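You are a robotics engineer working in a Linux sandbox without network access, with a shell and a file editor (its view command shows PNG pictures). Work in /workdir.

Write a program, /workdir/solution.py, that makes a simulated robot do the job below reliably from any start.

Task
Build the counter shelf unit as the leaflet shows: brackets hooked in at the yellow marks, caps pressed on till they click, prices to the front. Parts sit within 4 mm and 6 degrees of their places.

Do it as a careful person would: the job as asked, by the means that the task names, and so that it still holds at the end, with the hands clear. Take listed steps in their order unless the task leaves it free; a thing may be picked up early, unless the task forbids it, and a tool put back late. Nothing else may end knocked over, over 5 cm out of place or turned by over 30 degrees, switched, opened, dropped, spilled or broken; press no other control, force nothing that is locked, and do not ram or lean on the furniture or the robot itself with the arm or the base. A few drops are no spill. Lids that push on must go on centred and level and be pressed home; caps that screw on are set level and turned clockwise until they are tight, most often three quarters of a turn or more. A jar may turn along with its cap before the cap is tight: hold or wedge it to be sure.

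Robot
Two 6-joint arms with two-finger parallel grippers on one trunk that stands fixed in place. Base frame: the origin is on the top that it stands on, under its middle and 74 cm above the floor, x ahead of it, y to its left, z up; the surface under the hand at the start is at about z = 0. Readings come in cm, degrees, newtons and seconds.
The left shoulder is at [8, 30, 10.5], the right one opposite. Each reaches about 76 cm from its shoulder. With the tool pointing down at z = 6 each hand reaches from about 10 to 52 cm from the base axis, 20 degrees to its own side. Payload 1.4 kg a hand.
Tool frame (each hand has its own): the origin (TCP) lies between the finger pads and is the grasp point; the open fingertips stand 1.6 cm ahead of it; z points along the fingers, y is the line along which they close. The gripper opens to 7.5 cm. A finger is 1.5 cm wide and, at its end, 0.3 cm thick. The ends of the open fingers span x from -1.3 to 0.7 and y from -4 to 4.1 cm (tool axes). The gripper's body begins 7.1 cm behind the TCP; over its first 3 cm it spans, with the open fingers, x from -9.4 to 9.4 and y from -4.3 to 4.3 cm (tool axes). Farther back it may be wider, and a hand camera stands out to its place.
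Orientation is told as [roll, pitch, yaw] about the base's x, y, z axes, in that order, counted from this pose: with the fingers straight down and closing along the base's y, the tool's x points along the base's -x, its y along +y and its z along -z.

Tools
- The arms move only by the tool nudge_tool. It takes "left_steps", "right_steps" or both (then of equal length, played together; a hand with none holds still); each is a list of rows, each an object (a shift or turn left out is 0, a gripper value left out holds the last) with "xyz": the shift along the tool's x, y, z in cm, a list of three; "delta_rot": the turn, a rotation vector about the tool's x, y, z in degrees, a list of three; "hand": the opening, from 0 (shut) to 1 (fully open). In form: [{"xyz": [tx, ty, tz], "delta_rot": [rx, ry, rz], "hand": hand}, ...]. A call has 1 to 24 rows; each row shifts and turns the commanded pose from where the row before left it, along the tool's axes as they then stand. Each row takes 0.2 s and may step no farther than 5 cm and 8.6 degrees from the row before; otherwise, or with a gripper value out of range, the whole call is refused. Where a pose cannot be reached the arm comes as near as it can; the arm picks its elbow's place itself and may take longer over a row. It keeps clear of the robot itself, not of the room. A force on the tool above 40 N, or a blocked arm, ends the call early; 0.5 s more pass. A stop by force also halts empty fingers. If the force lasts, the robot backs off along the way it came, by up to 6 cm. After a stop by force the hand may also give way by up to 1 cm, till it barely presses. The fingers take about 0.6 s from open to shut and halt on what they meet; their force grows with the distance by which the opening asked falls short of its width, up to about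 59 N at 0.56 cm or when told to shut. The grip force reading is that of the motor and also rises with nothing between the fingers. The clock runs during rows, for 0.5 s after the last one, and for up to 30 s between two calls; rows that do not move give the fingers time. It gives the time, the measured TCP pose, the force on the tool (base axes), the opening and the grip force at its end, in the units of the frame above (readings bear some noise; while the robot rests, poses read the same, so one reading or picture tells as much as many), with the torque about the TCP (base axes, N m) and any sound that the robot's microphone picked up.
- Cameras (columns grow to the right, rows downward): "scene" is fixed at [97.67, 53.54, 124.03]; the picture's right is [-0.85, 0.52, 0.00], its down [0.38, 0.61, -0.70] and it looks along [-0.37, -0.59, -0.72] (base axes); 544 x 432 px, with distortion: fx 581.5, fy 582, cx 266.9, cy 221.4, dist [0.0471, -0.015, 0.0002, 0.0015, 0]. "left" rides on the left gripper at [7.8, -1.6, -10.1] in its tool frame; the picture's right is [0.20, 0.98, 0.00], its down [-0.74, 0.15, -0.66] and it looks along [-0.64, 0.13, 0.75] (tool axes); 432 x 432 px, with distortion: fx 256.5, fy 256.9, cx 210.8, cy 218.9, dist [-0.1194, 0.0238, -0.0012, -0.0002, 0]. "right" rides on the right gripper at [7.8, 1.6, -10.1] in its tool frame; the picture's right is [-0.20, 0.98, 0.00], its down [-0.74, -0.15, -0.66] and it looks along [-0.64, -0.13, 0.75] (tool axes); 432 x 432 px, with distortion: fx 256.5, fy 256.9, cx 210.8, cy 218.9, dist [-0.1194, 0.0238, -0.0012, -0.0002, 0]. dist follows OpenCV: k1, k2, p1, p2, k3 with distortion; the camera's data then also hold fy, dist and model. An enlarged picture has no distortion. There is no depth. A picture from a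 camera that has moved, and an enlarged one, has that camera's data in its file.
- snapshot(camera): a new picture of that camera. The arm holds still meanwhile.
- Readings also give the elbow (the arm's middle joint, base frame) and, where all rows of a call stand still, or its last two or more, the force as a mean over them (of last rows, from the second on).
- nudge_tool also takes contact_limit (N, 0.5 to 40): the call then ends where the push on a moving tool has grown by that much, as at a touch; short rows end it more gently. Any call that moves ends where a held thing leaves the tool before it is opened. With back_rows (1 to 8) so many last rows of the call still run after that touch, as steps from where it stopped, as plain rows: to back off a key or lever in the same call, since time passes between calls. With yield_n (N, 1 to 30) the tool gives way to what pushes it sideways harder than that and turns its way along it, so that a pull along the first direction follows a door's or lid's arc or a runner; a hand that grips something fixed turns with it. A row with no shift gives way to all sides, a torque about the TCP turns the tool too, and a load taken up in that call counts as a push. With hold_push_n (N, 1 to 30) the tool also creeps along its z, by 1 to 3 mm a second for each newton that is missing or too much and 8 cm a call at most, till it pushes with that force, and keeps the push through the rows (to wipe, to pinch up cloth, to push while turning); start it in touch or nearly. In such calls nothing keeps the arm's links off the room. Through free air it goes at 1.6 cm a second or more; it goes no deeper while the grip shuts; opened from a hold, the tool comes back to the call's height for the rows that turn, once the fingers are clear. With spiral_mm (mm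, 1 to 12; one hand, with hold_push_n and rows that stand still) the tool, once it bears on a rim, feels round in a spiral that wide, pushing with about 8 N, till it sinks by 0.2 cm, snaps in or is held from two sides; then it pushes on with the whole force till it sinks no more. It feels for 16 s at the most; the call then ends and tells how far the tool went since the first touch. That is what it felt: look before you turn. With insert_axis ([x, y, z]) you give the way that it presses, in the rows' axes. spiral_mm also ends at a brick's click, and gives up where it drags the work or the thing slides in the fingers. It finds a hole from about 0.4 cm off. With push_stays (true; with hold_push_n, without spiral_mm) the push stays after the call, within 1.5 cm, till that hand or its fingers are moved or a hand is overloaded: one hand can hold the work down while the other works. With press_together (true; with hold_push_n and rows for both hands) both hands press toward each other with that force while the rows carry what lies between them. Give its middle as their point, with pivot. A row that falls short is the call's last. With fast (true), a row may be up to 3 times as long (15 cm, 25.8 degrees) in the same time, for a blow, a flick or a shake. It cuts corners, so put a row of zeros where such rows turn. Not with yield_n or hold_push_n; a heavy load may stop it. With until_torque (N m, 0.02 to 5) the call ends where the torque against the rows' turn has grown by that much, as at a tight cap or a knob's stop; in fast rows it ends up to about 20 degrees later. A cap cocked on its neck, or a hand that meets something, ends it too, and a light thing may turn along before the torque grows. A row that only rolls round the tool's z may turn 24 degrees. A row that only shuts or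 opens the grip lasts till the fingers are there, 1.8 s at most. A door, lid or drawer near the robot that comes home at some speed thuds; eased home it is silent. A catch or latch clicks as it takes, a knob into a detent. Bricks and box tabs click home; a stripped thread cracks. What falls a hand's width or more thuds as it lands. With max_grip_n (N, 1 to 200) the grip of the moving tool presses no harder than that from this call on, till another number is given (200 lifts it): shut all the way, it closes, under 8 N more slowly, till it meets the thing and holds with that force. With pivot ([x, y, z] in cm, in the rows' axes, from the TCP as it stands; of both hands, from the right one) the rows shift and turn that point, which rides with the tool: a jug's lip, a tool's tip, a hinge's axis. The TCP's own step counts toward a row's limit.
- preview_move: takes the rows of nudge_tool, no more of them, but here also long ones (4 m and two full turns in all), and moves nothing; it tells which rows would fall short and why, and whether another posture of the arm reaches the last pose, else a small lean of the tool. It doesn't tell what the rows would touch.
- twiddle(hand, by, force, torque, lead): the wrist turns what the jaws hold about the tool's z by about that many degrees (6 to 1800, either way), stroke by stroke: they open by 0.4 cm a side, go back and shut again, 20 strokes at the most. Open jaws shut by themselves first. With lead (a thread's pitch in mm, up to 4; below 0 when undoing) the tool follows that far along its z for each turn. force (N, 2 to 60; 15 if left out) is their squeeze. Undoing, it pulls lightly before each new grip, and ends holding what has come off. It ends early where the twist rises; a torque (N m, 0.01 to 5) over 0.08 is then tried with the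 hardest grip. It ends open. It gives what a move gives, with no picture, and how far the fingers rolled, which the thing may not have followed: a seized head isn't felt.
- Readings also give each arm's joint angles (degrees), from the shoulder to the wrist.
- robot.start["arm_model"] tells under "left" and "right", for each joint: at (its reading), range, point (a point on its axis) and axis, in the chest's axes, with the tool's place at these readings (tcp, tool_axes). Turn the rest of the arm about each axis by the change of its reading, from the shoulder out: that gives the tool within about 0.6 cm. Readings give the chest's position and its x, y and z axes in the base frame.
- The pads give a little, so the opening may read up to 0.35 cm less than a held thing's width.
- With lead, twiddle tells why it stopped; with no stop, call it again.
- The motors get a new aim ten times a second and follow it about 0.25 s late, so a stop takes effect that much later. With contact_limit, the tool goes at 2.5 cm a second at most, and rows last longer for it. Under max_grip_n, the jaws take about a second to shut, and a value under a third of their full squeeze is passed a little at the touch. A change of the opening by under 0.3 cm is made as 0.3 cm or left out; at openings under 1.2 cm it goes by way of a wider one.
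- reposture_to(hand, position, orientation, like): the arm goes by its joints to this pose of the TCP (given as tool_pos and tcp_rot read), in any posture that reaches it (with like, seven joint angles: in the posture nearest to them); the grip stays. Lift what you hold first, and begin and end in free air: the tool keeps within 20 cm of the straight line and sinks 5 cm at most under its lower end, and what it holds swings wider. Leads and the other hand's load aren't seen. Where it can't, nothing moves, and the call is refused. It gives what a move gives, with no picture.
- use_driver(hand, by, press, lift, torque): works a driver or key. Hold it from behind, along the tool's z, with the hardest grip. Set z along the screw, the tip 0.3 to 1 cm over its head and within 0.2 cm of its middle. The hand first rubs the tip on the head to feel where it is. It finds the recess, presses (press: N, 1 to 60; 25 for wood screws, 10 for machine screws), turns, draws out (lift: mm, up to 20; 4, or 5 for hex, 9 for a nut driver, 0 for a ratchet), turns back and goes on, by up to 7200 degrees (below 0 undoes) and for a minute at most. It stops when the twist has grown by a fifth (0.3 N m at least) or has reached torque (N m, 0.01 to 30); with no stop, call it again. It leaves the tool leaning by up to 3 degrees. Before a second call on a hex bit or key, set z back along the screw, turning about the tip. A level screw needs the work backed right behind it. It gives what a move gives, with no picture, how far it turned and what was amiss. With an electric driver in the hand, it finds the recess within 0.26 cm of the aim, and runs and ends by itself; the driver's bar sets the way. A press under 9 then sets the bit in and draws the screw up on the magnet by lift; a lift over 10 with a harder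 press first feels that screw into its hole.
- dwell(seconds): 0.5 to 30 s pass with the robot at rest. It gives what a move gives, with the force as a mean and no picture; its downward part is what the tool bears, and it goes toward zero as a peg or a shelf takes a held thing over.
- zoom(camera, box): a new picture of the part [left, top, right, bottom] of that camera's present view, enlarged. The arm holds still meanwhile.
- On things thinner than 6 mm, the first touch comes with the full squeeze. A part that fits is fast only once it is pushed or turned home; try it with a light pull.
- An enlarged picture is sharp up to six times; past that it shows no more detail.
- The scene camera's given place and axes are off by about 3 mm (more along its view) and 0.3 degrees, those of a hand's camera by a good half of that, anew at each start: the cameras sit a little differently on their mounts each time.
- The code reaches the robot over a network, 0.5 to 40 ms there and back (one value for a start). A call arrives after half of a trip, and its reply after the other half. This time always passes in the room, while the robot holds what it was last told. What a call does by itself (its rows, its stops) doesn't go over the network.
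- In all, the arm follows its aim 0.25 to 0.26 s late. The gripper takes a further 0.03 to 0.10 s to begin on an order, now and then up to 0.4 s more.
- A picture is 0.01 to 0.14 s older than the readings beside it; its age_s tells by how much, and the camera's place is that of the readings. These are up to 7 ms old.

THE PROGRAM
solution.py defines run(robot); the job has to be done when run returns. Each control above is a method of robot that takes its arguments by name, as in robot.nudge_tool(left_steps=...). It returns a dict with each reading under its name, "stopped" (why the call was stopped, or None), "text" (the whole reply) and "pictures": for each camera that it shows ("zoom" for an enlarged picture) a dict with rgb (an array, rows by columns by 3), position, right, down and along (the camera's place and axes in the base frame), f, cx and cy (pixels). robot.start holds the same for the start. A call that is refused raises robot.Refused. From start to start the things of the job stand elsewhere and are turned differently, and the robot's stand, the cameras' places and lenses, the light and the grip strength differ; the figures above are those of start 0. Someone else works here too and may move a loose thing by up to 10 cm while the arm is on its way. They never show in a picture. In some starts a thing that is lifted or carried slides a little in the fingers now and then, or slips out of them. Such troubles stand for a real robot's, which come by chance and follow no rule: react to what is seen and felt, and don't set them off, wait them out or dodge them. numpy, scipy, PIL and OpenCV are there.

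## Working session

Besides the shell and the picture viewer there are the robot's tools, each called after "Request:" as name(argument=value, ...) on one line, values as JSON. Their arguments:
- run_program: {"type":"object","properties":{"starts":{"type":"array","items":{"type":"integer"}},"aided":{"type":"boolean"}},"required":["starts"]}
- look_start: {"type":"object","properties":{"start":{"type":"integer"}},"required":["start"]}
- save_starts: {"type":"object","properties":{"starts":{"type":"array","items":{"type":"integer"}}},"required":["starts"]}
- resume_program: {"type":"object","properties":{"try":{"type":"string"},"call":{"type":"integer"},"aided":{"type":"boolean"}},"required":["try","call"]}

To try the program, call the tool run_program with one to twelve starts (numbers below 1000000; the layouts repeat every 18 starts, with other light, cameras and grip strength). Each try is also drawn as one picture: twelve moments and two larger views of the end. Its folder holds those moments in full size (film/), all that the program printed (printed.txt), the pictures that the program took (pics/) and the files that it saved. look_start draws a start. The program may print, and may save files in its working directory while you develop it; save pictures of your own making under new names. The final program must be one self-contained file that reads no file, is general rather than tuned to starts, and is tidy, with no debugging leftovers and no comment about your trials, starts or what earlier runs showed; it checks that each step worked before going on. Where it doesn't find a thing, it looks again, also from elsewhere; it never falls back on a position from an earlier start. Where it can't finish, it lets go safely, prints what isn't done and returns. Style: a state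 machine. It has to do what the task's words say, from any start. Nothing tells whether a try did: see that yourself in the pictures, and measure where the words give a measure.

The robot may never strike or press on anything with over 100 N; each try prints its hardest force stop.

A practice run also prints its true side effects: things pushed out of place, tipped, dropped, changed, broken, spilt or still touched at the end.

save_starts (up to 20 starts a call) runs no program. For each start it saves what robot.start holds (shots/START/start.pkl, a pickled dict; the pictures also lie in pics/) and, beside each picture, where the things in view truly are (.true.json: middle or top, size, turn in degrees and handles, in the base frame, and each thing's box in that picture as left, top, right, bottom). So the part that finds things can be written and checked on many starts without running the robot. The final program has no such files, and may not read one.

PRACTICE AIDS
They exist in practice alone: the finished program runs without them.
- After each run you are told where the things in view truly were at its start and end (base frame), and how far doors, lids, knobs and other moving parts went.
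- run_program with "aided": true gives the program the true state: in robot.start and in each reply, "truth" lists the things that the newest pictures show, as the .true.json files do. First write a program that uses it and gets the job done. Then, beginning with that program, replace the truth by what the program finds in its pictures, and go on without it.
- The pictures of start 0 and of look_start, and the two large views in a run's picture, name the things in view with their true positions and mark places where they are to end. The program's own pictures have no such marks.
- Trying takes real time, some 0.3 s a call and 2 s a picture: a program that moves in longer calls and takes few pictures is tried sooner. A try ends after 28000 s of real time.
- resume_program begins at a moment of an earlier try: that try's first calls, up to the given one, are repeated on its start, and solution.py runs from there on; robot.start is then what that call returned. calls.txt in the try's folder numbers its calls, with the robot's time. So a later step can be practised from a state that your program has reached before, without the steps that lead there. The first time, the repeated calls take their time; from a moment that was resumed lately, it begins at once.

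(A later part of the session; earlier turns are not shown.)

```bash
cd /workdir && ./lg 043_start19 | sed -n 1,175p | cut -c1-150
```

```text
/workdir/runs/043_start19
== 0 survey ['upright 1'] t0
  search 6 scene rack 0.94 (42.0 -10.6 0.6)
  search 9 scene base 0.93 0.98 0.58 (26.1 -36.4 -91.4)
  search 11 scene tray 0.95 0.93 (45.8 -36.8 -2.3)
  search 18 scene shelf 1 0.95 0.88 0.95 0.71 0.71 0.69 0.65 (41.7 -72.0 90.0)
  search 22 scene shelf 2 0.95 0.88 0.66 0.77 (41.8 -59.6 90.0)
  search 25 scene cap 1 0.96 0.88 0.85 (49.1 -25.9 147.5)
  search 27 scene cap 2 0.97 0.85 (52.9 -30.6 45.2)
  search 29 scene leaflet 0.94 0.91 (23.2 -71.5 0.2)
== 34 calibrate ['upright 1'] t9
  see 48 left camera 0.75 0.88 moved -2.39 -1.45 -1.28 -0.05 0.17 -0.11
== 54 clear_way ['upright 1'] t73
  reach left rack [-9.    8.17  3.3   0.    0.   30.  ] [-71.  32.  90.  43. -37. -66.]
  grip 55 left 0.0 38.4
  see 59 rack 0.99 moved -0.12 -0.19 0.01 0.03 0.01 -0.01
  see 64 rack 0.95 moved 0.00 -0.21 0.15 0.01 0.02 -0.01
   gl 65 reach l err -0.16 0.04 -0.03 | 0.21 0.30 -0.07 F [ 0. -0.  0.] 
  see 75 rack 0.97 moved -0.10 -0.07 -0.10 0.06 -0.03 0.01
== 75 clear_way ['upright 1'] t112
== 75 move_base ['upright 1'] t112
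  reach right base [ -6.24   8.     3.7    0.    90.   -10.  ] [-1. 23. 98. 69. -0.  0.]
  see 79 base 0.95 moved 0.00 0.19 -0.09 -0.00 -0.18 -0.03
  see 82 right camera 0.83 0.83 0.82 moved -0.09 0.05 0.10 0.09 0.02 -0.02
  see 82 base 0.93 moved 0.06 -0.04 -0.16 -0.02 -0.05 -0.02
   gl 83 reach r err -0.03 0.07 0.09 | 0.21 0.07 0.11 F [ 0. -0. -0.] 
  grip 84 right 4.49 55.3
  see 116 base 0.98 moved 0.06 0.18 -0.16 0.70 -1.20 -0.05
== 116 move_base ['upright 1'] t181
== 116 back_up ['upright 1'] t181
== 116 pick ['upright 1'] t181
  reach left upright 1 [  0.   0.  14.   0. 270.  70.] [-22.  31.  81.  19.  59.  37.]
  see 123 left camera 0.84 0.94 moved -0.38 0.09 0.24 0.07 0.83 0.19
  see 123 upright 1 0.97 moved 0.02 0.17 0.86 -0.11 0.09 -0.02
  see 127 upright 1 0.97 moved -0.02 -0.08 0.89 0.02 -0.04 0.00
   gl 128 reach l err 0.07 -0.02 -0.07 | -0.21 -0.29 -0.19 F [-0.  0. -0.] 
  grip 129 left 2.58 54.6
   gl 130 pick l err 0.15 0.03 -0.90 | 0.71 1.11 0.42 F [ 0.  1. -4.] 
== 132 bring ['upright 1'] t209
  see 134 upright 1 0.94 moved -0.31 0.22 0.24 -0.22 -0.28 0.09
== 134 offer ['upright 1'] t209
  see 137 upright 1 0.92 moved 0.87 0.23 0.06 -0.10 -0.02 -0.09
  see 140 upright 1 0.94 moved -0.22 -0.00 -0.13 -0.00 0.01 0.01
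  see 144 upright 1 0.95 moved -0.08 0.05 -0.03 -0.02 -0.00 -0.01
== 144 seat ['upright 1'] t218
    adv 145 F0.0 part -0.07 -0.09 4.80 | -0.2 0.3 -0.1
    adv 146 F0.0 part -0.02 -0.25 4.67 | -0.6 0.1 -0.2
    adv 147 F1.0 part -0.17 0.38 4.16 | 1.0 0.4 -0.1
    adv 148 F0.0 part -0.20 -0.03 4.04 | -0.2 0.4 -0.1
    adv 149 F1.0 part -0.20 -0.00 3.85 | 0.1 0.4 -0.2
    adv 150 F2.0 part -0.22 0.03 3.29 | 0.2 0.4 -0.2
    adv 151 F1.0 part -0.21 0.02 2.30 | 0.3 0.4 -0.2
    adv 152 F0.0 part -0.40 -0.50 1.52 | -1.3 0.5 -0.3
    adv 153 F1.0 part -0.21 -0.26 1.56 | -0.5 0.7 -0.0
    adv 154 F2.0 part -0.31 -0.22 1.52 | -0.3 0.7 -0.0
    adv 155 F3.0 part -0.26 -0.18 1.47 | -0.3 0.7 -0.0
    adv 156 F5.0 part -0.26 -0.10 1.29 | -0.2 0.7 -0.0
seat: the upright 1 does not go in
== 156 recover ['upright 1'] t253
   gl 157 recover l err -0.09 -0.12 -0.07 | -0.24 0.34 -0.16 F [ 0. -1. -3.] 
== 157 bring ['upright 1'] t256
  see 159 upright 1 0.88 moved 0.85 -0.31 0.44 0.07 0.22 -0.01
== 159 offer ['upright 1'] t256
  see 162 upright 1 0.93 moved 0.41 0.17 0.10 -0.06 -0.04 -0.03
  see 166 upright 1 0.94 moved -0.20 0.03 -0.03 -0.01 0.02 0.02
  see 170 upright 1 0.95 moved -0.03 0.03 -0.01 0.00 0.05 -0.03
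== 170 seat ['upright 1'] t263
    adv 171 F0.0 part 0.05 0.12 4.42 | 0.1 0.1 0.1
    adv 172 F0.0 part 0.07 -0.14 4.37 | -0.6 -0.2 0.2
    adv 173 F1.0 part -0.34 0.26 3.89 | 0.8 0.4 -0.3
    adv 174 F0.0 part -0.26 0.23 3.07 | 0.8 0.6 -0.1
    adv 175 F0.0 part -0.20 0.21 1.80 | 0.4 0.4 -0.0
    adv 176 F0.0 part -0.27 0.01 0.69 | -0.2 0.6 0.1
    adv 177 F1.0 part -0.25 0.05 0.66 | -0.0 0.7 0.0
    adv 178 F2.0 part -0.39 0.06 0.63 | 0.2 0.7 0.1
    adv 179 F3.0 part -0.36 0.03 0.51 | 0.1 0.7 0.2
    adv 180 F5.0 part -0.37 0.12 0.38 | 0.2 0.8 0.2
== 180 press ['upright 1'] t290
    pre 181 F4.0 part -0.42 0.08 0.00 | 0.1 0.9 0.2
    pre 182 F8.0 part -0.44 0.19 -0.17 | 0.4 1.0 0.2
    pre 183 F0.0 part -0.38 -0.06 0.09 | -0.1 0.8 0.3
  see 185 upright 1 0.87 0.87 moved 0.79 -0.27 0.27 0.06 0.20 0.14
== 185 release ['upright 1'] t296
  see 189 upright 1 0.91 moved -0.01 -0.22 0.91 0.04 -0.06 0.03
== 189 pick ['upright 2'] t300
  reach left upright 2 [  0.   0.  18.   0. 270.  50.] [-34.  18.  77.  48.  38.  40.]
  see 194 upright 2 0.98 moved -0.02 0.05 0.50 0.04 -0.09 0.05
  see 198 upright 2 0.95 moved 0.00 -0.08 0.45 0.02 -0.02 0.00
   gl 199 reach l err -0.04 -0.05 0.06 | 0.07 -0.39 -0.27 F [-1.  1. -0.] 
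  grip 200 left 2.58 55.2
   gl 201 pick l err -0.00 0.12 -0.27 | 0.52 0.34 -0.22 F [-1.  0. -3.] 
== 201 bring ['upright 2'] t319
  see 203 upright 2 0.90 moved 0.31 0.39 0.65 -0.13 0.09 -0.05
== 203 offer ['upright 2'] t319
  see 206 upright 2 0.89 moved -0.17 -0.19 -0.11 0.05 -0.36 -0.16
  see 210 upright 2 0.97 moved 0.18 0.05 -0.16 -0.01 0.04 0.01
== 210 seat ['upright 2'] t325
    adv 211 F0.0 part 0.11 -0.14 4.34 | -0.1 -0.0 0.4
    adv 212 F0.0 part 0.03 -0.06 3.53 | -0.0 0.1 0.3
    adv 213 F0.0 part 0.03 -0.09 2.55 | -0.1 0.0 0.2
    adv 214 F0.0 part 0.01 -0.06 0.86 | -0.1 0.0 0.2
    adv 215 F0.0 part -0.03 -0.08 0.07 | -0.1 0.1 0.1
== 215 press ['upright 2'] t334
    pre 216 F4.0 part -0.20 0.03 -0.16 | 0.2 0.4 0.2
    pre 217 F8.0 part -0.20 0.13 -0.25 | 0.4 0.5 0.3
    pre 218 F0.0 part -0.13 -0.18 0.06 | -0.1 0.2 0.1
  see 220 upright 2 0.88 moved 0.06 -0.12 0.52 0.04 0.03 0.02
== 220 release ['upright 2'] t338
  see 224 upright 2 0.97 moved -0.09 -0.26 0.10 0.04 -0.00 -0.01
== 224 pick ['panel 1'] t342
  reach right panel 1 [  0.   -6.    5.7   0.  270.   40. ] [23. 29. 87. 25. 12. 16.]
  see 230 panel 1 0.98 moved 0.08 0.15 -0.04 0.10 0.04 -0.12
  see 235 panel 1 0.96 moved 0.06 0.10 -0.04 0.01 0.02 -0.01
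   gl 236 reach r err -0.02 0.12 0.10 | -0.11 0.24 -0.11 F [-1. -0.  0.] 
  grip 237 right 0.23 55.0
   gl 238 pick r err -0.15 0.03 -0.59 | -0.40 0.91 -0.15 F [-2. -1. -3.] 
== 239 bring ['panel 1'] t368
  see 241 panel 1 0.94 moved -0.35 0.16 0.18 0.08 -0.00 -0.11
== 241 offer ['panel 1'] t368
  see 245 panel 1 0.96 moved 0.17 0.23 0.37 0.02 -0.03 -0.06
  see 249 panel 1 0.96 moved 0.10 0.10 -0.03 -0.02 0.01 -0.01
== 249 seat ['panel 1'] t380
    adv 250 F0.0 part -0.11 -0.03 21.66 | 0.1 0.1 -0.1
    adv 251 F0.0 part -0.01 0.02 21.28 | 0.2 -0.2 0.2
    adv 252 F0.0 part -0.11 0.03 20.70 | -0.5 0.3 -0.0
    adv 253 F0.0 part -0.15 0.10 20.28 | 0.1 -0.0 0.2
    adv 254 F0.0 part -0.05 0.03 19.46 | 0.3 -0.1 0.1
    adv 255 F0.0 part -0.10 0.10 18.02 | 0.5 0.1 0.1
    adv 256 F1.0 part -0.14 -0.16 17.69 | -0.6 0.2 -0.0
    adv 257 F0.0 part -0.14 0.06 14.72 | 0.5 -0.0 0.4
    adv 258 F0.0 part -0.20 0.14 11.63 | 0.2 0.1 0.1
    adv 259 F0.0 part -0.13 0.08 8.60 | 0.3 0.3 0.1
    adv 260 F0.0 part -0.16 0.13 5.46 | 0.8 0.2 0.0
    adv 261 F0.0 part -0.20 0.21 2.31 | 0.5 0.3 0.1
    adv 262 F0.0 part -0.20 0.24 0.20 | 0.7 0.3 0.1
== 262 press ['panel 1'] t415
    pre 263 F5.0 part -0.30 0.18 0.12 | 0.5 0.6 0.1
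    pre 264 F0.0 part -0.20 0.29 0.19 | 0.7 0.3 0.0
  see 266 panel 1 0.96 moved 0.25 0.05 -0.21 -0.04 0.04 0.01
== 266 release ['panel 1'] t418
  see 270 panel 1 0.98 moved 0.24 0.20 -0.32 -0.08 -0.01 -0.03
== 270 pick ['panel 2'] t422
  reach right panel 2 [  0.    -6.75   5.7    0.   270.    40.  ] [19. 28. 89. 24. 10. 12.]
  see 275 panel 2 0.97 moved 0.02 -0.08 -0.02 0.01 0.00 -0.00
  see 282 panel 2 0.96 moved -0.02 -0.04 0.09 -0.01 -0.01 0.00
   gl 283 reach r err -0.09 -0.02 0.31 | 0.11 -0.17 -0.09 F [ 0. -0. -0.] 
  grip 284 right 0.23 54.7
   gl 285 pick r err -0.17 -0.15 -0.37 | -0.35 0.93 -0.23 F [ 1.  0. -1.] 
== 285 bring ['panel 2'] t445
  see 287 right camera 0.86 0.86 0.86 moved -0.08 -0.03 0.08 0.02 0.03 0.01
  see 287 panel 2 0.95 moved 0.26 0.02 0.33 0.07 -0.01 -0.27
== 287 offer ['panel 2'] t445
  see 291 panel 2 0.97 moved 0.26 -0.05 0.60 0.07 -0.06 -0.01
  see 299 panel 2 0.96 moved -0.30 0.40 -0.66 -0.11 -0.15 -0.08
  see 304 panel 2 0.96 moved 0.04 0.10 -0.06 -0.02 0.01 0.01
== 304 seat ['panel 2'] t464
    adv 305 F0.0 part -0.10 0.02 14.47 | -0.2 0.2 0.2
    adv 306 F0.0 part -0.09 0.08 13.99 | -0.1 0.1 0.0
    adv 307 F0.0 part -0.05 0.01 13.48 | -0.1 0.1 0.1
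    adv 308 F0.0 part -0.04 -0.03 12.85 | -0.2 0.2 -0.1
    adv 309 F0.0 part -0.02 -0.01 11.47 | -0.1 0.1 0.1
    adv 310 F0.0 part -0.02 0.10 8.89 | 0.2 0.2 0.3
    adv 311 F0.0 part -0.07 -0.03 5.73 | 0.2 0.1 0.1
    adv 312 F0.0 part -0.15 0.05 2.69 | -0.1 0.4 0.2
    adv 313 F0.0 part -0.14 0.02 0.14 | 0.4 0.1 0.2
== 313 press ['panel 2'] t489
    pre 314 F5.0 part -0.15 -0.07 0.11 | -0.2 0.5 0.1
    pre 315 F0.0 part -0.09 0.02 0.10 | 0.5 0.2 0.2
  see 317 panel 2 0.92 moved 0.20 -0.20 -0.16 -0.02 0.16 0.03
== 317 release ['panel 2'] t492
  see 321 panel 2 0.89 moved 0.05 -0.59 -0.09 -0.01 0.04 -0.02
== 321 pick ['panel 3'] t496
  reach right panel 3 [  0.    2.    5.7   0.  270.   45. ] [ 18.   5. 122.   9.  10.  11.]
  see 325 panel 3 0.95 moved -0.13 0.03 -0.17 -0.10 -0.08 0.06
  see 332 panel 3 0.95 moved 0.03 0.07 -0.07 -0.01 0.08 -0.00
```

```bash
cd /workdir && ls runs/043_start19 | grep -v pkl | head -20; ls runs/043_start19/pics | head; ls runs/043_start19/pics | wc -l; du -sh runs; df -h . | tail -1; cat dev/lib.py
```

```text
calls.txt
film
film.png
log.txt
pics
printed.txt
solution.py
v007.jpg
v010.jpg
v012.jpg
v019.jpg
v023.jpg
v026.jpg
v028.jpg
v030.jpg
v031.jpg
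v032.jpg
v033.jpg
v034.jpg
v037.jpg
000_left.json
000_left.png
000_right.json
000_right.png
000_scene.json
000_scene.png
006_zoom.json
006_zoom.png
007_zoom.json
007_zoom.png
768
1.4G	runs
/dev/vda        252G  2.8G   79G   4% /
import os
os.environ.setdefault('OMP_NUM_THREADS','1');os.environ.setdefault('OPENBLAS_NUM_THREADS','1')
import glob,json,pickle,time
for _f in sorted(glob.glob('/workdir/src/*.py')):
    exec(compile(open(_f).read(),_f,'exec'))
    if _f.endswith('20_shape.py') and not os.path.exists('/workdir/src/25_parts.py'): exec(compile(open('/workdir/dev/cad.py').read(),'/workdir/dev/cad.py','exec'))
from PIL import Image
np.set_printoptions(precision=2,suppress=True,linewidth=170)
def campose(p): return axes_pose(p['position'],p['right'],p['down'],p['along'])
def load(run,n):
    f=glob.glob(f'/workdir/runs/{run}*/pics/{n:03d}_*.png')[0] if isinstance(n,int) else glob.glob(f'/workdir/runs/{run}*/pics/{n}.png')[0]
    p=json.load(open(f[:-3]+'json'));p['rgb']=np.array(Image.open(f).convert('RGB'));return p
def overlay(w,v,names=None,s=1.5,gamma=0.7,balls=False,spacing=4):
    im=cv2.resize((255*(v.rgb/255.)**gamma).astype(np.uint8),None,fx=s,fy=s,interpolation=cv2.INTER_CUBIC)
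    o=Outline(w,v,names or w.things(),spacing)
    if len(o.points):
        pl,we=v.steps_across(o.pixels,o.normals,4);ok=(we*np.exp(-.5*(pl/o.blur[:,None])**2)).max(1)>0.15
        for p,k in zip(o.pixels,ok): cv2.circle(im,tuple(((p+.5)*s*16-8).astype(int).tolist()),12,(0,255,0) if k else (255,0,0),-1,cv2.LINE_AA,4)
    if balls:
        for h in w.joints:
            c,r=place_balls(arm_balls(h,w.opening[h]),link_poses(w.true_joints(h,w.joints[h]),h));c=carry(inv(w.pose(v.camera)),c)
            for x,rr in zip(c,r):
                if x[2]>rr+2:
                    a=unit(np.cross(x,(0,1,0.)));b=unit(np.cross(x,a));t=np.linspace(0,6.283,24)[:,None]
                    cv2.polylines(im,[(v.pixels(x+rr*(a*np.cos(t)+b*np.sin(t)))*s).astype(np.int32)],True,(255,255,0),1,cv2.LINE_AA)
    return im
def tile(ims,cols,out='a'):
    R=[]
    for k in range(0,len(ims),cols):
        r=ims[k:k+cols];h=max(i.shape[0] for i in r);R.append(np.hstack([np.pad(i,((0,h-i.shape[0]),(0,4),(0,0))) for i in r]))
    w=max(i.shape[1] for i in R);Image.fromarray(np.vstack([np.pad(i,((0,4),(0,w-i.shape[1]),(0,0))) for i in R])).save(out if '.' in out else '/workdir/tmp/'+out+'.png')
def short(res): return ' '.join('%s:%d/%.2f'%(k.replace(' ',''),*v) for k,v in res.items() if v[0])
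```

```bash
cd /workdir && ./lg 043_start19 | awk '/^== 4[0-9][0-9] pick \[.bracket 1/{p=1} p' | grep -v "^    adv.*F0.0.* [1-9][0-9]\.\| gl " | sed -n 1,135p | cut -c1-110
```

```text
== 458 pick ['bracket 1'] t682
  reach right bracket 1 [ 4.   0.  -0.8  0.   0.  10. ] [-8. 36. 71. 63. -1. -6.]
  see 463 bracket 1 0.95 moved 0.07 -0.07 -0.08 -0.02 0.01 -0.00
  see 466 bracket 1 0.88 moved 0.12 -0.04 0.10 -0.02 0.01 0.00
  grip 468 right 0.26 55.3
== 471 bring ['bracket 1'] t706
  see 473 bracket 1 0.93 moved -0.11 0.11 0.23 0.04 0.01 -0.01
== 473 hand_over ['bracket 1'] t706
  reach left bracket 1 [ 10.7    0.    -0.47  90.   180.   150.  ] [-40.  33.  81.   1.  57. -38.]
  see 479 bracket 1 0.96 moved -0.33 -0.35 0.23 -0.01 0.00 -0.06
  see 483 bracket 1 0.86 0.84 moved -0.01 -0.27 0.34 -0.04 -0.01 -0.03
  grip 485 left 2.12 55.4
== 487 bring ['bracket 1'] t729
  see 489 bracket 1 0.98 moved -0.18 0.26 -0.46 -0.01 0.06 0.16
== 489 offer ['bracket 1'] t729
  see 493 bracket 1 0.93 moved 0.57 -0.01 0.17 0.00 -0.14 -0.04
  see 498 bracket 1 0.96 moved -0.06 -0.01 -0.20 -0.00 0.04 0.01
  see 503 bracket 1 0.95 moved 0.07 0.09 0.11 -0.00 -0.01 0.01
== 503 seat ['bracket 1'] t743
    adv 504 F0.0 part 1.20 -0.11 1.40 | -0.7 -0.6 -0.1
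    adv 505 F0.0 part 0.92 -0.19 1.20 | -0.3 -0.1 0.1
    adv 506 F0.0 part 0.70 -0.21 1.17 | -0.5 -0.6 0.6
    adv 507 F1.0 part 0.68 -0.22 0.81 | -0.3 -0.2 0.6
    adv 508 F2.0 part 0.64 -0.24 0.90 | -0.3 -0.4 0.4
    adv 509 F3.0 part 0.61 -0.25 0.94 | -0.5 -0.6 0.3
    adv 510 F5.0 part 0.56 -0.29 1.19 | -0.6 -0.6 0.2
seat: the bracket 1 does not go in
== 510 recover ['bracket 1'] t761
== 511 bring ['bracket 1'] t763
  see 513 bracket 1 0.97 moved 0.10 0.17 -0.05 -0.01 -0.01 0.04
== 513 offer ['bracket 1'] t763
  see 516 bracket 1 0.93 moved 0.26 0.09 0.32 -0.01 -0.03 0.01
  see 520 bracket 1 0.95 moved -0.20 -0.05 -0.43 0.02 0.04 -0.01
  see 525 bracket 1 0.97 moved -0.01 0.00 0.02 -0.01 0.03 0.02
== 525 seat ['bracket 1'] t772
    adv 526 F0.0 part 1.14 0.01 1.11 | 0.1 -0.0 0.0
    adv 527 F0.0 part 0.75 -0.12 0.97 | 0.0 -0.4 0.4
    adv 528 F0.0 part 0.74 -0.24 0.80 | 0.4 -0.0 1.0
    adv 529 F1.0 part 0.71 -0.21 0.72 | 0.1 -0.2 0.7
    adv 530 F2.0 part 0.68 -0.27 0.65 | -0.2 -0.4 0.5
    adv 531 F3.0 part 0.60 -0.41 1.06 | -0.3 -0.9 0.9
    adv 532 F5.0 part 0.58 -0.38 0.80 | 0.3 -0.1 0.8
seat: the bracket 1 does not go in
== 532 recover ['bracket 1'] t790
== 533 bring ['bracket 1'] t792
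  see 535 bracket 1 0.96 moved -0.18 0.11 0.41 0.00 -0.04 0.03
== 535 offer ['bracket 1'] t792
  see 538 bracket 1 0.93 moved 0.25 0.09 0.21 -0.01 -0.02 0.02
  see 546 bracket 1 0.96 moved -0.09 -0.08 -0.27 0.01 0.03 0.00
  see 549 bracket 1 0.97 moved -0.07 0.08 -0.14 0.02 0.03 0.01
== 549 seat ['bracket 1'] t803
    adv 550 F0.0 part 1.24 0.04 0.52 | 0.5 0.3 0.0
    adv 551 F0.0 part 0.88 -0.08 1.16 | -0.5 -0.6 0.3
    adv 552 F0.0 part 0.73 -0.22 0.83 | 0.1 0.2 0.8
    adv 553 F1.0 part 0.66 -0.12 0.99 | -0.3 -0.4 0.3
    adv 554 F2.0 part 0.59 -0.20 0.72 | 0.0 -0.5 0.6
    adv 555 F3.0 part 0.57 -0.32 0.63 | -0.1 -0.5 0.6
    adv 556 F5.0 part 0.52 -0.37 0.84 | 0.1 -0.3 0.7
seat: the bracket 1 does not go in
== 556 recover ['bracket 1'] t821
== 557 bring ['bracket 1'] t823
  see 559 bracket 1 0.96 moved 0.25 0.06 0.28 -0.01 -0.04 0.01
== 559 offer ['bracket 1'] t823
  see 562 bracket 1 0.92 moved 0.68 0.15 0.19 0.00 -0.03 0.02
  see 567 bracket 1 0.96 moved -0.08 0.04 -0.31 0.02 0.04 0.01
  see 570 bracket 1 0.96 moved -0.01 -0.02 -0.05 0.01 0.03 -0.00
== 570 seat ['bracket 1'] t831
    adv 571 F0.0 part 1.13 0.07 1.34 | -0.1 -0.1 0.0
    adv 572 F0.0 part 0.82 -0.19 0.58 | 0.6 0.4 0.6
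    adv 573 F0.0 part 0.71 -0.19 1.13 | -0.0 -0.3 0.6
    adv 574 F1.0 part 0.65 -0.20 0.92 | -0.5 -0.6 0.4
    adv 575 F2.0 part 0.61 -0.31 1.03 | -0.8 -0.9 0.5
    adv 576 F3.0 part 0.58 -0.48 0.99 | -0.0 -0.3 0.9
    adv 577 F5.0 part 0.53 -0.44 1.04 | -0.4 -0.4 0.9
seat: the bracket 1 does not go in
== 577 recover ['bracket 1'] t850
== 578 bring ['bracket 1'] t852
  see 580 bracket 1 0.95 moved 0.04 0.07 -0.02 0.01 0.01 0.01
== 580 offer ['bracket 1'] t852
  see 583 bracket 1 0.92 moved 0.10 0.04 0.11 -0.01 0.02 0.03
  see 590 bracket 1 0.96 moved -0.17 0.01 -0.23 0.02 0.04 0.00
  see 598 bracket 1 0.97 moved 0.08 -0.07 0.11 -0.02 -0.01 -0.02
  see 602 bracket 1 0.96 moved -0.05 0.01 0.04 0.01 0.00 -0.00
== 602 seat ['bracket 1'] t871
    adv 603 F0.0 part 1.15 0.18 1.10 | -0.0 -0.0 0.1
    adv 604 F0.0 part 0.65 0.13 1.08 | -0.6 -0.4 0.0
    adv 605 F0.0 part 0.11 0.20 1.04 | -0.2 -0.2 0.0
    adv 606 F0.0 part -0.16 0.11 0.69 | 0.3 0.4 -0.1
    adv 607 F0.0 part -0.20 0.09 0.49 | -0.0 -0.1 -0.3
    adv 608 F1.0 part -0.14 0.15 0.27 | 0.1 0.0 -0.3
    adv 609 F0.0 part -0.08 0.10 0.24 | 0.2 0.3 -0.5
    adv 610 F1.0 part -0.16 0.15 -0.04 | -0.4 -0.5 -0.4
== 610 press ['bracket 1'] t886
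    pre 611 F3.0 part -0.05 0.10 -0.14 | 0.9 1.2 -0.5
    pre 612 F6.0 part -0.17 0.13 -0.21 | 1.1 1.4 -0.0
    pre 613 F0.0 part -0.09 0.17 -0.05 | 0.1 0.4 -0.2
  see 615 left camera 0.86 0.87 moved 0.04 0.02 0.00 0.02 0.11 -0.03
  see 615 bracket 1 0.97 moved -0.01 0.34 0.24 -0.00 -0.04 0.06
== 615 release ['bracket 1'] t892
  see 619 left camera 0.84 0.84 0.83 moved -0.09 0.05 -0.09 -0.04 0.02 -0.05
  see 619 bracket 1 0.96 moved 0.42 1.53 0.10 0.05 0.02 0.02
== 619 pick ['bracket 2'] t896
  reach right bracket 2 [ 2.5  0.  -0.8  0.   0.  60. ] [-20.   2. 138. -18. -14.  -9.]
  see 625 bracket 2 0.97 moved 0.09 -0.51 0.31 -0.07 0.02 -0.22
  see 630 right camera 0.78 0.71 0.78 FAILED
  see 630 bracket 2 0.92 moved 0.04 0.06 -0.01 -0.00 -0.01 -0.00
  grip 632 right 0.26 55.1
== 634 bring ['bracket 2'] t925
  see 636 right camera 0.77 0.77 0.77 FAILED
  see 636 bracket 2 0.93 moved 0.22 -0.16 0.16 0.01 0.05 -0.06
== 636 hand_over ['bracket 2'] t925
  reach left bracket 2 [ 10.    0.   -0.8   0.    0.  -10. ] [ -3.   1. 110.  37.  19. -86.]
  see 641 bracket 2 0.95 moved 0.31 0.37 0.27 0.06 0.02 -0.18
  see 643 bracket 2 0.95 moved 0.07 1.25 -0.31 0.02 0.02 -0.02
  grip 645 left 0.26 55.0
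== 647 bring ['bracket 2'] t945
  see 649 bracket 2 0.97 moved -0.19 -1.29 -0.46 -0.04 -0.07 0.05
== 649 offer ['bracket 2'] t945
  see 653 bracket 2 0.90 moved 0.69 -0.27 0.19 -0.14 -0.09 0.31
  see 657 bracket 2 0.91 moved 0.08 -0.03 0.01 0.11 0.02 -0.21
  see 661 bracket 2 0.91 moved -0.03 0.04 -0.09 0.03 0.01 -0.03
== 661 seat ['bracket 2'] t960
    adv 662 F0.0 part 1.09 0.15 1.08 | -0.1 -0.1 0.1
    adv 663 F0.0 part 0.55 0.14 0.95 | -0.0 0.4 -0.3
    adv 664 F0.0 part 0.09 0.14 1.02 | -0.1 0.1 -0.0
    adv 665 F0.0 part 0.01 0.15 0.93 | 0.0 0.1 -0.1
    adv 666 F0.0 part -0.10 0.11 0.44 | -0.3 -0.3 -0.2
    adv 667 F0.0 part -0.05 0.11 0.06 | -0.0 -0.1 -0.1
== 667 press ['bracket 2'] t969
    pre 668 F3.0 part 0.05 0.10 0.00 | 0.1 -0.1 -0.0
    pre 669 F6.0 part 0.06 0.03 -0.11 | 0.0 -0.1 -0.1
    pre 670 F0.0 part -0.05 0.07 0.04 | 0.1 0.1 -0.2
  see 672 bracket 2 0.91 moved 0.09 0.21 0.05 0.02 -0.00 -0.01
== 672 release ['bracket 2'] t973
  see 676 bracket 2 0.92 moved 0.35 1.12 0.00 0.11 -0.06 0.02
```

View /workdir/runs/043_start19/film.png

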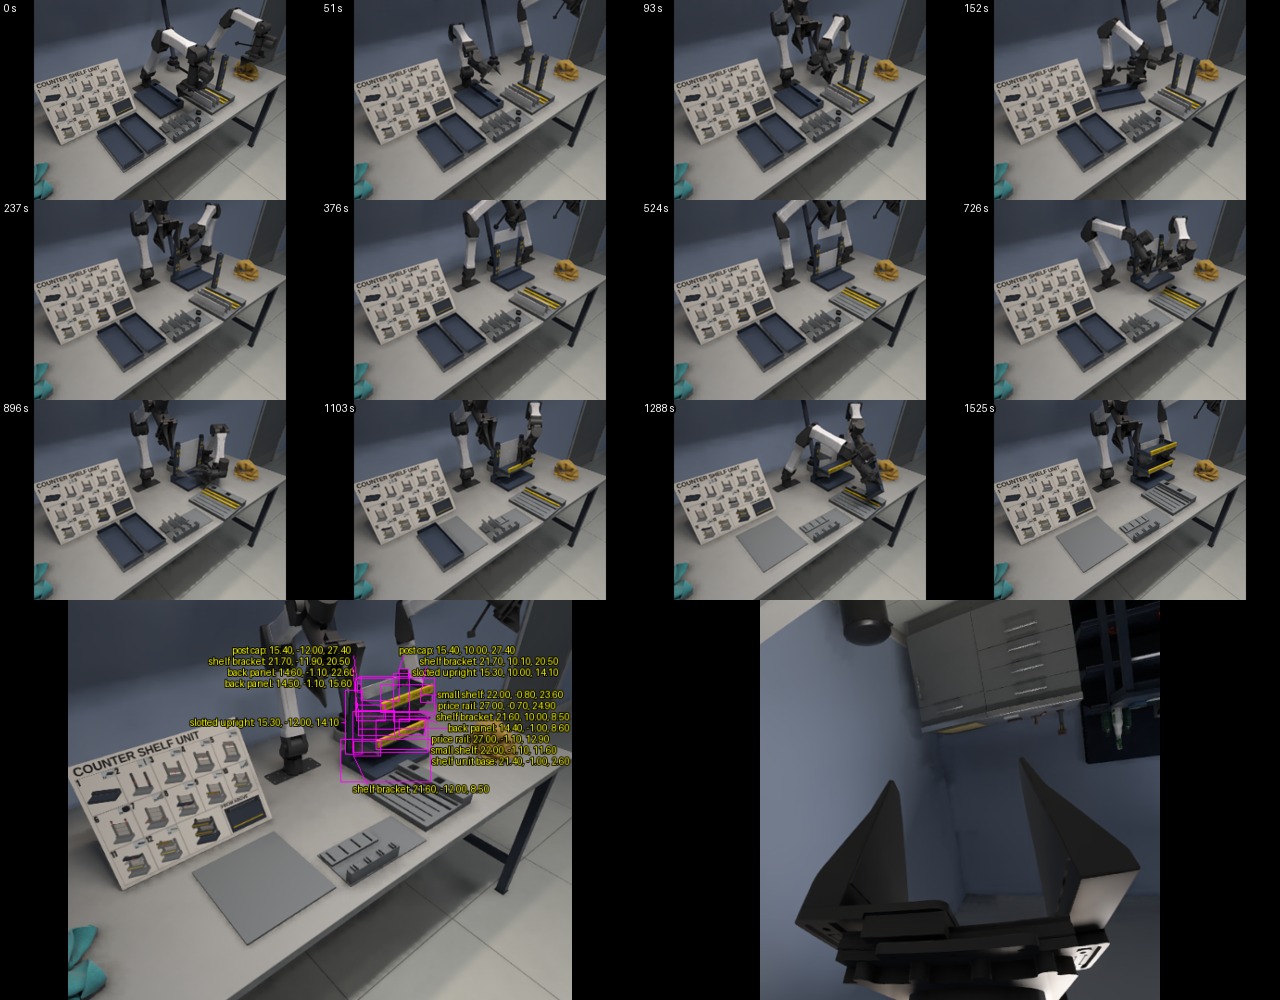

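```bash
cd /workdir && ./lg 043_start36 | awk '/pick \[.upright 1/{p=1} p' | grep -v " gl " | sed -n 1,112p | cut -c1-100 | grep -v "^== .* \(bring\|press\|release\)"; ./lg 043_start27 | awk '/pick \[.panel 1/{p=1} p' | sed -n 1,24p | cut -c1-130
```

```text
== 135 pick ['upright 1'] t180
  reach left upright 1 [  0.   0.  14.   0. 270.  70.] [-19.  33.  78.  25.  61.  41.]
  see 141 upright 1 0.91 moved -0.00 0.06 0.27 -0.05 0.00 -0.02
  see 145 upright 1 0.97 moved 0.04 0.02 0.30 -0.02 -0.04 0.00
  grip 147 left 2.59 59.4
  see 152 upright 1 0.91 moved 0.20 0.30 0.13 -0.08 0.00 -0.14
== 152 offer ['upright 1'] t207
  see 155 upright 1 0.89 moved -0.06 0.21 0.14 -0.05 0.01 -0.26
  see 159 upright 1 0.94 moved -0.13 0.07 -0.16 0.01 -0.05 -0.10
  see 165 upright 1 0.94 moved -0.03 0.10 0.01 -0.03 0.02 0.07
== 165 seat ['upright 1'] t221
    adv 166 F0.0 part 0.10 -0.29 5.09 | -0.8 -0.2 0.0
    adv 167 F1.0 part -0.12 0.39 4.51 | 1.0 0.1 0.0
    adv 168 F0.0 part 0.09 -0.23 4.22 | -0.3 -0.1 -0.1
    adv 169 F0.0 part -0.02 -0.23 4.13 | -0.6 -0.2 -0.1
    adv 170 F1.0 part -0.04 -0.07 4.07 | -0.1 0.1 -0.1
    adv 171 F2.0 part -0.08 -0.09 3.99 | -0.1 0.0 -0.2
    adv 172 F3.0 part -0.08 0.05 3.43 | 0.5 0.2 -0.1
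    adv 173 F2.0 part -0.06 0.09 2.50 | 0.3 0.0 -0.1
    adv 174 F1.0 part -0.01 0.00 0.75 | -0.1 -0.1 0.0
    adv 175 F0.0 part -0.02 -0.07 0.12 | 0.0 0.0 0.1
    pre 176 F4.0 part -0.16 0.00 0.00 | 0.0 0.2 -0.1
    pre 177 F8.0 part -0.28 0.09 -0.12 | 0.2 0.3 -0.2
    pre 178 F0.0 part -0.03 -0.10 0.11 | -0.2 -0.0 -0.0
  see 180 upright 1 0.91 moved -0.08 -0.50 -0.26 0.12 -0.11 0.04
  see 184 upright 1 0.94 moved 0.21 -0.06 -0.52 0.06 0.05 0.07
== 184 pick ['upright 2'] t255
  reach left upright 2 [  0.   0.  18.   0. 270.  50.] [-31.  19.  76.  52.  40.  45.]
  see 189 upright 2 0.89 moved -0.09 0.07 -0.03 -0.05 -0.03 -0.03
  see 192 upright 2 0.95 moved 0.10 -0.10 -0.03 0.01 -0.07 -0.00
  grip 194 left 2.59 59.0
  see 197 upright 2 0.85 0.85 moved -0.10 -0.02 0.33 0.02 0.02 -0.13
== 197 offer ['upright 2'] t273
  see 200 upright 2 0.92 moved 0.26 -0.17 0.26 0.06 -0.06 -0.02
  see 205 upright 2 0.96 moved -0.16 0.15 -0.02 -0.03 -0.01 0.01
== 205 seat ['upright 2'] t281
    adv 206 F0.0 part -0.09 -0.10 4.43 | -0.1 0.1 -0.0
    adv 207 F0.0 part 0.10 -0.12 3.94 | -0.2 -0.2 -0.0
    adv 208 F0.0 part 0.10 -0.14 3.32 | -0.1 -0.0 0.0
    adv 209 F0.0 part 0.08 -0.11 2.67 | -0.0 -0.1 -0.1
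    adv 210 F0.0 part 0.13 -0.18 1.42 | -0.3 -0.0 0.1
    adv 211 F0.0 part 0.09 -0.18 0.19 | -0.3 -0.0 -0.0
    pre 212 F4.0 part -0.02 -0.16 0.12 | -0.3 0.2 0.0
    pre 213 F8.0 part -0.17 -0.01 -0.09 | 0.1 0.6 -0.1
    pre 214 F0.0 part 0.03 -0.23 0.20 | -0.5 -0.2 -0.1
  see 216 upright 2 0.93 moved 0.02 -0.14 -0.24 0.03 0.04 -0.00
  see 220 upright 2 0.96 moved 0.29 0.01 0.13 0.05 0.02 0.05
== 220 pick ['panel 1'] t300
  reach right panel 1 [  0.   -6.    5.7   0.  270.   40. ] [25. 31. 84. 27. 14. 18.]
  see 226 panel 1 0.96 moved -0.13 0.03 0.03 -0.04 0.00 0.03
  see 233 panel 1 0.96 moved -0.09 -0.03 -0.09 0.02 -0.02 0.01
  grip 235 right 0.22 59.0
  see 239 panel 1 0.96 moved 0.30 -0.01 0.56 0.05 0.08 -0.01
== 239 offer ['panel 1'] t328
  see 243 panel 1 0.97 moved -1.27 0.23 -0.51 -0.00 0.42 -0.14
  see 249 panel 1 0.96 moved -0.33 0.27 -0.17 -0.01 -0.06 -0.09
== 249 seat ['panel 1'] t342
    adv 250 F0.0 part 0.03 -0.26 21.79 | 0.1 -0.1 -0.0
    adv 251 F0.0 part 0.00 -0.28 21.74 | 0.7 -0.2 -0.1
    adv 252 F1.0 part -0.20 -0.66 21.34 | -1.6 0.5 -0.1
    adv 253 F0.0 part -0.14 -0.49 21.21 | 0.2 0.1 -0.1
    adv 254 F1.0 part -0.00 -0.42 20.96 | -1.1 0.0 -0.0
    adv 255 F0.0 part 0.03 -0.32 20.76 | 0.2 -0.1 -0.1
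    adv 256 F1.0 part 0.05 -0.29 20.54 | -0.6 -0.1 -0.1
    adv 257 F0.0 part 0.04 -0.24 20.45 | 0.4 -0.2 -0.0
    adv 258 F1.0 part -0.00 -0.43 20.16 | -1.2 -0.0 -0.0
    adv 259 F0.0 part 0.18 -0.19 19.47 | 0.5 -0.4 -0.1
    adv 260 F1.0 part 0.04 -0.35 19.19 | -1.1 0.0 0.1
    adv 261 F0.0 part 0.15 -0.10 17.62 | 0.8 -0.5 -0.2
    adv 262 F1.0 part 0.02 -0.35 17.35 | -0.9 0.0 0.0
    adv 263 F0.0 part -0.03 -0.15 14.66 | 0.3 -0.2 0.1
    adv 264 F1.0 part -0.05 -0.39 14.49 | -0.5 -0.1 0.1
    adv 265 F2.0 part 0.07 -0.24 14.08 | -0.7 -0.3 0.1
    adv 266 F1.0 part -0.00 0.00 11.20 | 0.1 -0.1 0.1
    adv 267 F0.0 part 0.00 0.08 8.19 | 0.2 0.0 0.2
    adv 268 F0.0 part 0.09 0.28 5.12 | 0.8 -0.2 0.0
    adv 269 F0.0 part 0.08 0.36 2.00 | 1.0 -0.4 -0.1
    adv 270 F0.0 part 0.11 0.43 0.92 | 1.3 -0.4 0.0
    adv 271 F1.0 part 0.09 0.37 0.98 | 0.9 -0.4 0.1
    adv 272 F2.0 part 0.10 0.34 0.97 | 0.8 -0.3 0.3
    adv 273 F3.0 part 0.28 0.44 0.96 | 1.0 -0.8 0.2
    adv 274 F5.0 part 0.11 0.41 0.93 | 1.0 -0.5 0.3
seat: the panel 1 does not go in
== 274 recover ['panel 1'] t416
  see 280 panel 1 0.17 0.18 FAILED
bring: the panel 1 is not where it was thought to be
== 280 recover ['panel 1'] t432
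  see 282 panel 1 0.20 0.27 FAILED
bring: the panel 1 is not where it was thought to be
== 282 recover ['panel 1'] t432
  see 284 panel 1 0.17 0.26 FAILED
bring: the panel 1 is not where it was thought to be
== 284 recover ['panel 1'] t432
  see 286 panel 1 0.17 0.42 FAILED
bring: the panel 1 is not where it was thought to be
== 286 recover ['panel 1'] t432
  see 288 panel 1 0.17 0.20 FAILED
bring: the panel 1 is not where it was thought to be
== 288 recover ['panel 1'] t432
== 305 pick ['panel 1'] t447
  reach left panel 1 [  0.   -6.    5.7   0.  270.   40. ] [-43.  43.  64.  44. -28. -39.]
  see 310 panel 1 0.91 moved -0.32 0.29 -0.41 -0.03 -0.05 0.06
  see 313 panel 1 0.94 moved -0.12 0.10 -0.15 -0.02 -0.04 0.01
   gl 314 reach l err 0.06 0.11 -0.40 | 0.20 0.19 0.32 F [ 1. -2.  1.] 
  grip 315 left 0.24 57.4
   gl 316 pick l err -0.08 0.03 -0.74 | 0.23 0.39 0.21 F [-0.  1. -2.] 
== 317 bring ['panel 1'] t467
  see 319 left camera 0.77 0.77 0.77 FAILED
  see 319 panel 1 0.92 moved -0.35 0.17 0.01 0.02 0.01 0.51
== 319 offer ['panel 1'] t467
  see 323 left camera 0.87 0.87 0.88 moved 0.58 -0.06 0.50 0.10 -0.05 -0.07
  see 323 panel 1 0.97 moved -6.27 -0.04 -0.39 0.08 -0.67 -0.65
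offer: the left arm cannot reach
== 323 recover ['panel 1'] t474
== 323 bring ['panel 1'] t474
  see 325 panel 1 0.96 moved -0.12 0.01 -0.01 -0.00 -0.04 -0.02
bring: the panel 1 cannot be passed on
== 325 recover ['panel 1'] t474
== 325 bring ['panel 1'] t474
  see 327 panel 1 0.97 moved -0.02 -0.03 0.01 -0.00 0.00 -0.00
bring: the panel 1 cannot be passed on
== 327 recover ['panel 1'] t474
== 327 bring ['panel 1'] t474
```

```bash
cd /workdir && sed -n '316,324p' runs/043_start27/calls.txt | cut -c1-200; ls runs/043_start36/film; ./v 043_start27 319 323; cp tmp/a.png tmp/b.png; ./v 043_start36 243 249 280
```

```text
316 465.9 s nudge_tool
317 467.1 s nudge_tool
318 467.1 s zoom
319 467.2 s zoom
320 471.1 s nudge_tool
321 474.2 s nudge_tool
322 474.2 s zoom
323 474.2 s zoom
324 475.2 s zoom
00_0s.png
01_26s.png
02_53s.png
03_80s.png
04_104s.png
05_130s.png
06_153s.png
07_198s.png
08_253s.png
09_316s.png
10_391s.png
11_466s.png
```

View /workdir/tmp/a.png

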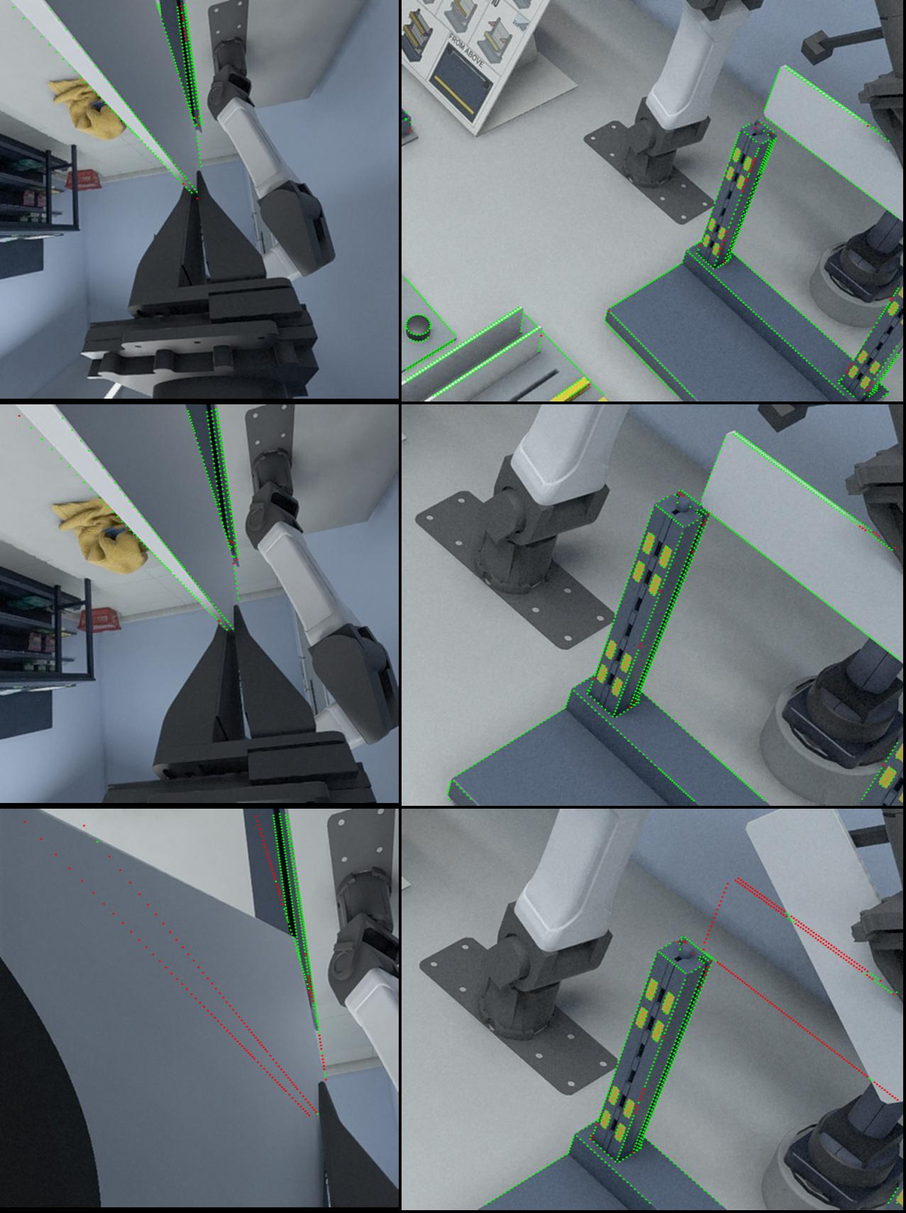

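```bash
cd /workdir && cat dev/track.py | head -40; grep -c . runs/043_start19/calls.txt; awk '{print $4}' runs/043_start19/calls.txt | sort | uniq -c
```

```text
import sys
from aid import *
run=sys.argv[1]
st,log=pickle.load(open(f'/workdir/runs/{run}/log.pkl','rb'))
s=pickle.load(open(f'/workdir/shots/{st}/start.pkl','rb'))
rig=Rig(type('R',(),{'start':s}));w=rig.world;from_truth(w,st)
for e in log: e['v'].image=cv2.GaussianBlur(e['v'].rgb.astype(np.float32),(0,0),0.7)
w.joints=log[0]['q'];names=[n for n in kit(w) if n[:3] not in('cap','she') or n=='shelf 2']
print(short(fit(w,[e['v'] for e in log[:8]],kit(w))))
out=[];ims=[]
for k in range(8,len(log),2):
    e=log[k];h=e['v'].camera.split()[0];w.joints=e['q'];w.put(h+' play',np.zeros(6),PLAY*1.5);T0=w.pose(h+' camera');t=time.time()
    r=fit(w,[e['v']],names,starts=48);n=sum(v[0] for v in r.values());a=sum(v[0]*v[1] for v in r.values())/max(n,1)
    r=fit(w,[log[k+1]['v']],names);n2=sum(v[0] for v in r.values());a2=sum(v[0]*v[1] for v in r.values())/max(n2,1)
    print(k,h[0],n,'%.2f'%a,n2,'%.2f'%a2,unscrew(inv(T0)@w.pose(h+' camera')),w.true_joints(h,w.joints[h])-w.joints[h],'%.1f'%(time.time()-t))
    out.append((k,a,copy.deepcopy(w)))
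    if k<20: ims+=[overlay(w,e['v'],names,1.1),overlay(w,log[k+1]['v'],names,1.1)]
for h in SIDE: print(w.value[h+' error'],unscrew(inv(HAND_CAMERA[h])@w.value[h+' camera']))
tile(ims,4);pickle.dump(out,open(f'/workdir/runs/{run}/track.pkl','wb'))
1069
    686 nudge_tool
      2 reposture_to
      8 snapshot
    373 zoom
```

```bash
cd /workdir && ./sol "resume=('043_start19',144),first=test,stop=lambda j,s:True" "
def test(j):
    w=j.world;h=w.parent[j.todo[0]];j.glide(h,at(z=4)@w.pose(h))
    o=j.order[h].copy();q0=w.joints[h].copy();print('q',q0,'fr',FRICTION+LOAD_FRICTION*np.abs(weight_torques(link_poses(q0,h))),'tq',weight_torques(link_poses(q0,h)),'sag',j.sag[h])
    for a in [.2,.4,.6,.8,1,1.2,1.3,1.4,1.4,None,1.2,1,.8,.6,.4,.2,0,-.2,-.4,-.6,-.7,-.8,-.8,None,-.4,0,.4,.8,1.2]:
        if a is None: j.take(j.robot.dwell(seconds=4))
        else: j.play(h,[o+a*SHAKE])
        print(a,f2((w.joints[h]-q0)*SHAKE),'| lag',f2((j.order[h]-w.joints[h])*SHAKE))
"
```

```text
(no output)
```

Request:
resume_program(try="043_start19", call=144, aided=true)

```text
start 19: the program ran to its end; ended at 250 s after 30 calls; force stops 0; side effects: su post0 is still touched; picture: runs/044_start19/film.png
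truly, at the start (base frame, cm): shelf unit base middle [25.8, -36.4, 2.6], turned -1.0 degrees; slotted upright middle [43.5, -2.3, 13.9], turned 91.0 degrees; slotted upright middle [33.5, -2.4, 13.9], turned 91.0 degrees; back panel middle [41.7, -19.4, 3.9], turned -179.0 degrees; back panel middle [41.7, -16.1, 3.9], turned -179.0 degrees; back panel middle [41.6, -12.8, 3.9], turned -179.0 degrees; shelf bracket middle [50.0, -48.5, 3.5], turned 88.0 degrees; shelf bracket middle [50.1, -44.3, 3.5], turned 88.0 degrees; small shelf middle [41.5, -71.7, 2.3], turned 180.0 degrees; price rail middle [41.6, -9.5, 1.7], turned -179.0 degrees; shelf bracket middle [50.3, -40.1, 3.5], turned 88.0 degrees; shelf bracket middle [50.4, -35.9, 3.5], turned 88.0 degrees; small shelf middle [41.5, -59.3, 2.3], turned -180.0 degrees; price rail middle [41.6, -6.3, 1.7], turned -179.0 degrees; post cap middle [52.6, -30.4, 1.3], turned 88.0 degrees; post cap middle [48.8, -25.7, 1.3], turned 88.0 degrees
truly, at the end (base frame, cm): shelf unit base middle [21.4, -1.0, 2.6], turned 90.0 degrees; slotted upright middle [16.3, -12.2, 23.0], turned 91.0 degrees; slotted upright middle [40.3, -2.4, 13.9], turned 94.0 degrees; back panel middle [49.4, -19.0, 3.9], turned -176.0 degrees; back panel middle [49.2, -15.7, 3.9], turned -176.0 degrees; back panel middle [48.9, -12.4, 3.9], turned -176.0 degrees; shelf bracket middle [50.0, -48.5, 3.5], turned 88.0 degrees; shelf bracket middle [50.1, -44.3, 3.5], turned 88.0 degrees; small shelf middle [41.5, -71.7, 2.3], turned 180.0 degrees; price rail middle [48.7, -9.1, 1.7], turned -176.0 degrees; shelf bracket middle [50.3, -40.1, 3.5], turned 88.0 degrees; shelf bracket middle [50.4, -35.9, 3.5], turned 88.0 degrees; small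 shelf middle [41.5, -59.3, 2.3], turned -180.0 degrees; price rail middle [48.5, -5.9, 1.7], turned -176.0 degrees; post cap middle [52.6, -30.4, 1.3], turned 88.0 degrees; post cap middle [48.8, -25.7, 1.3], turned 88.0 degrees
```

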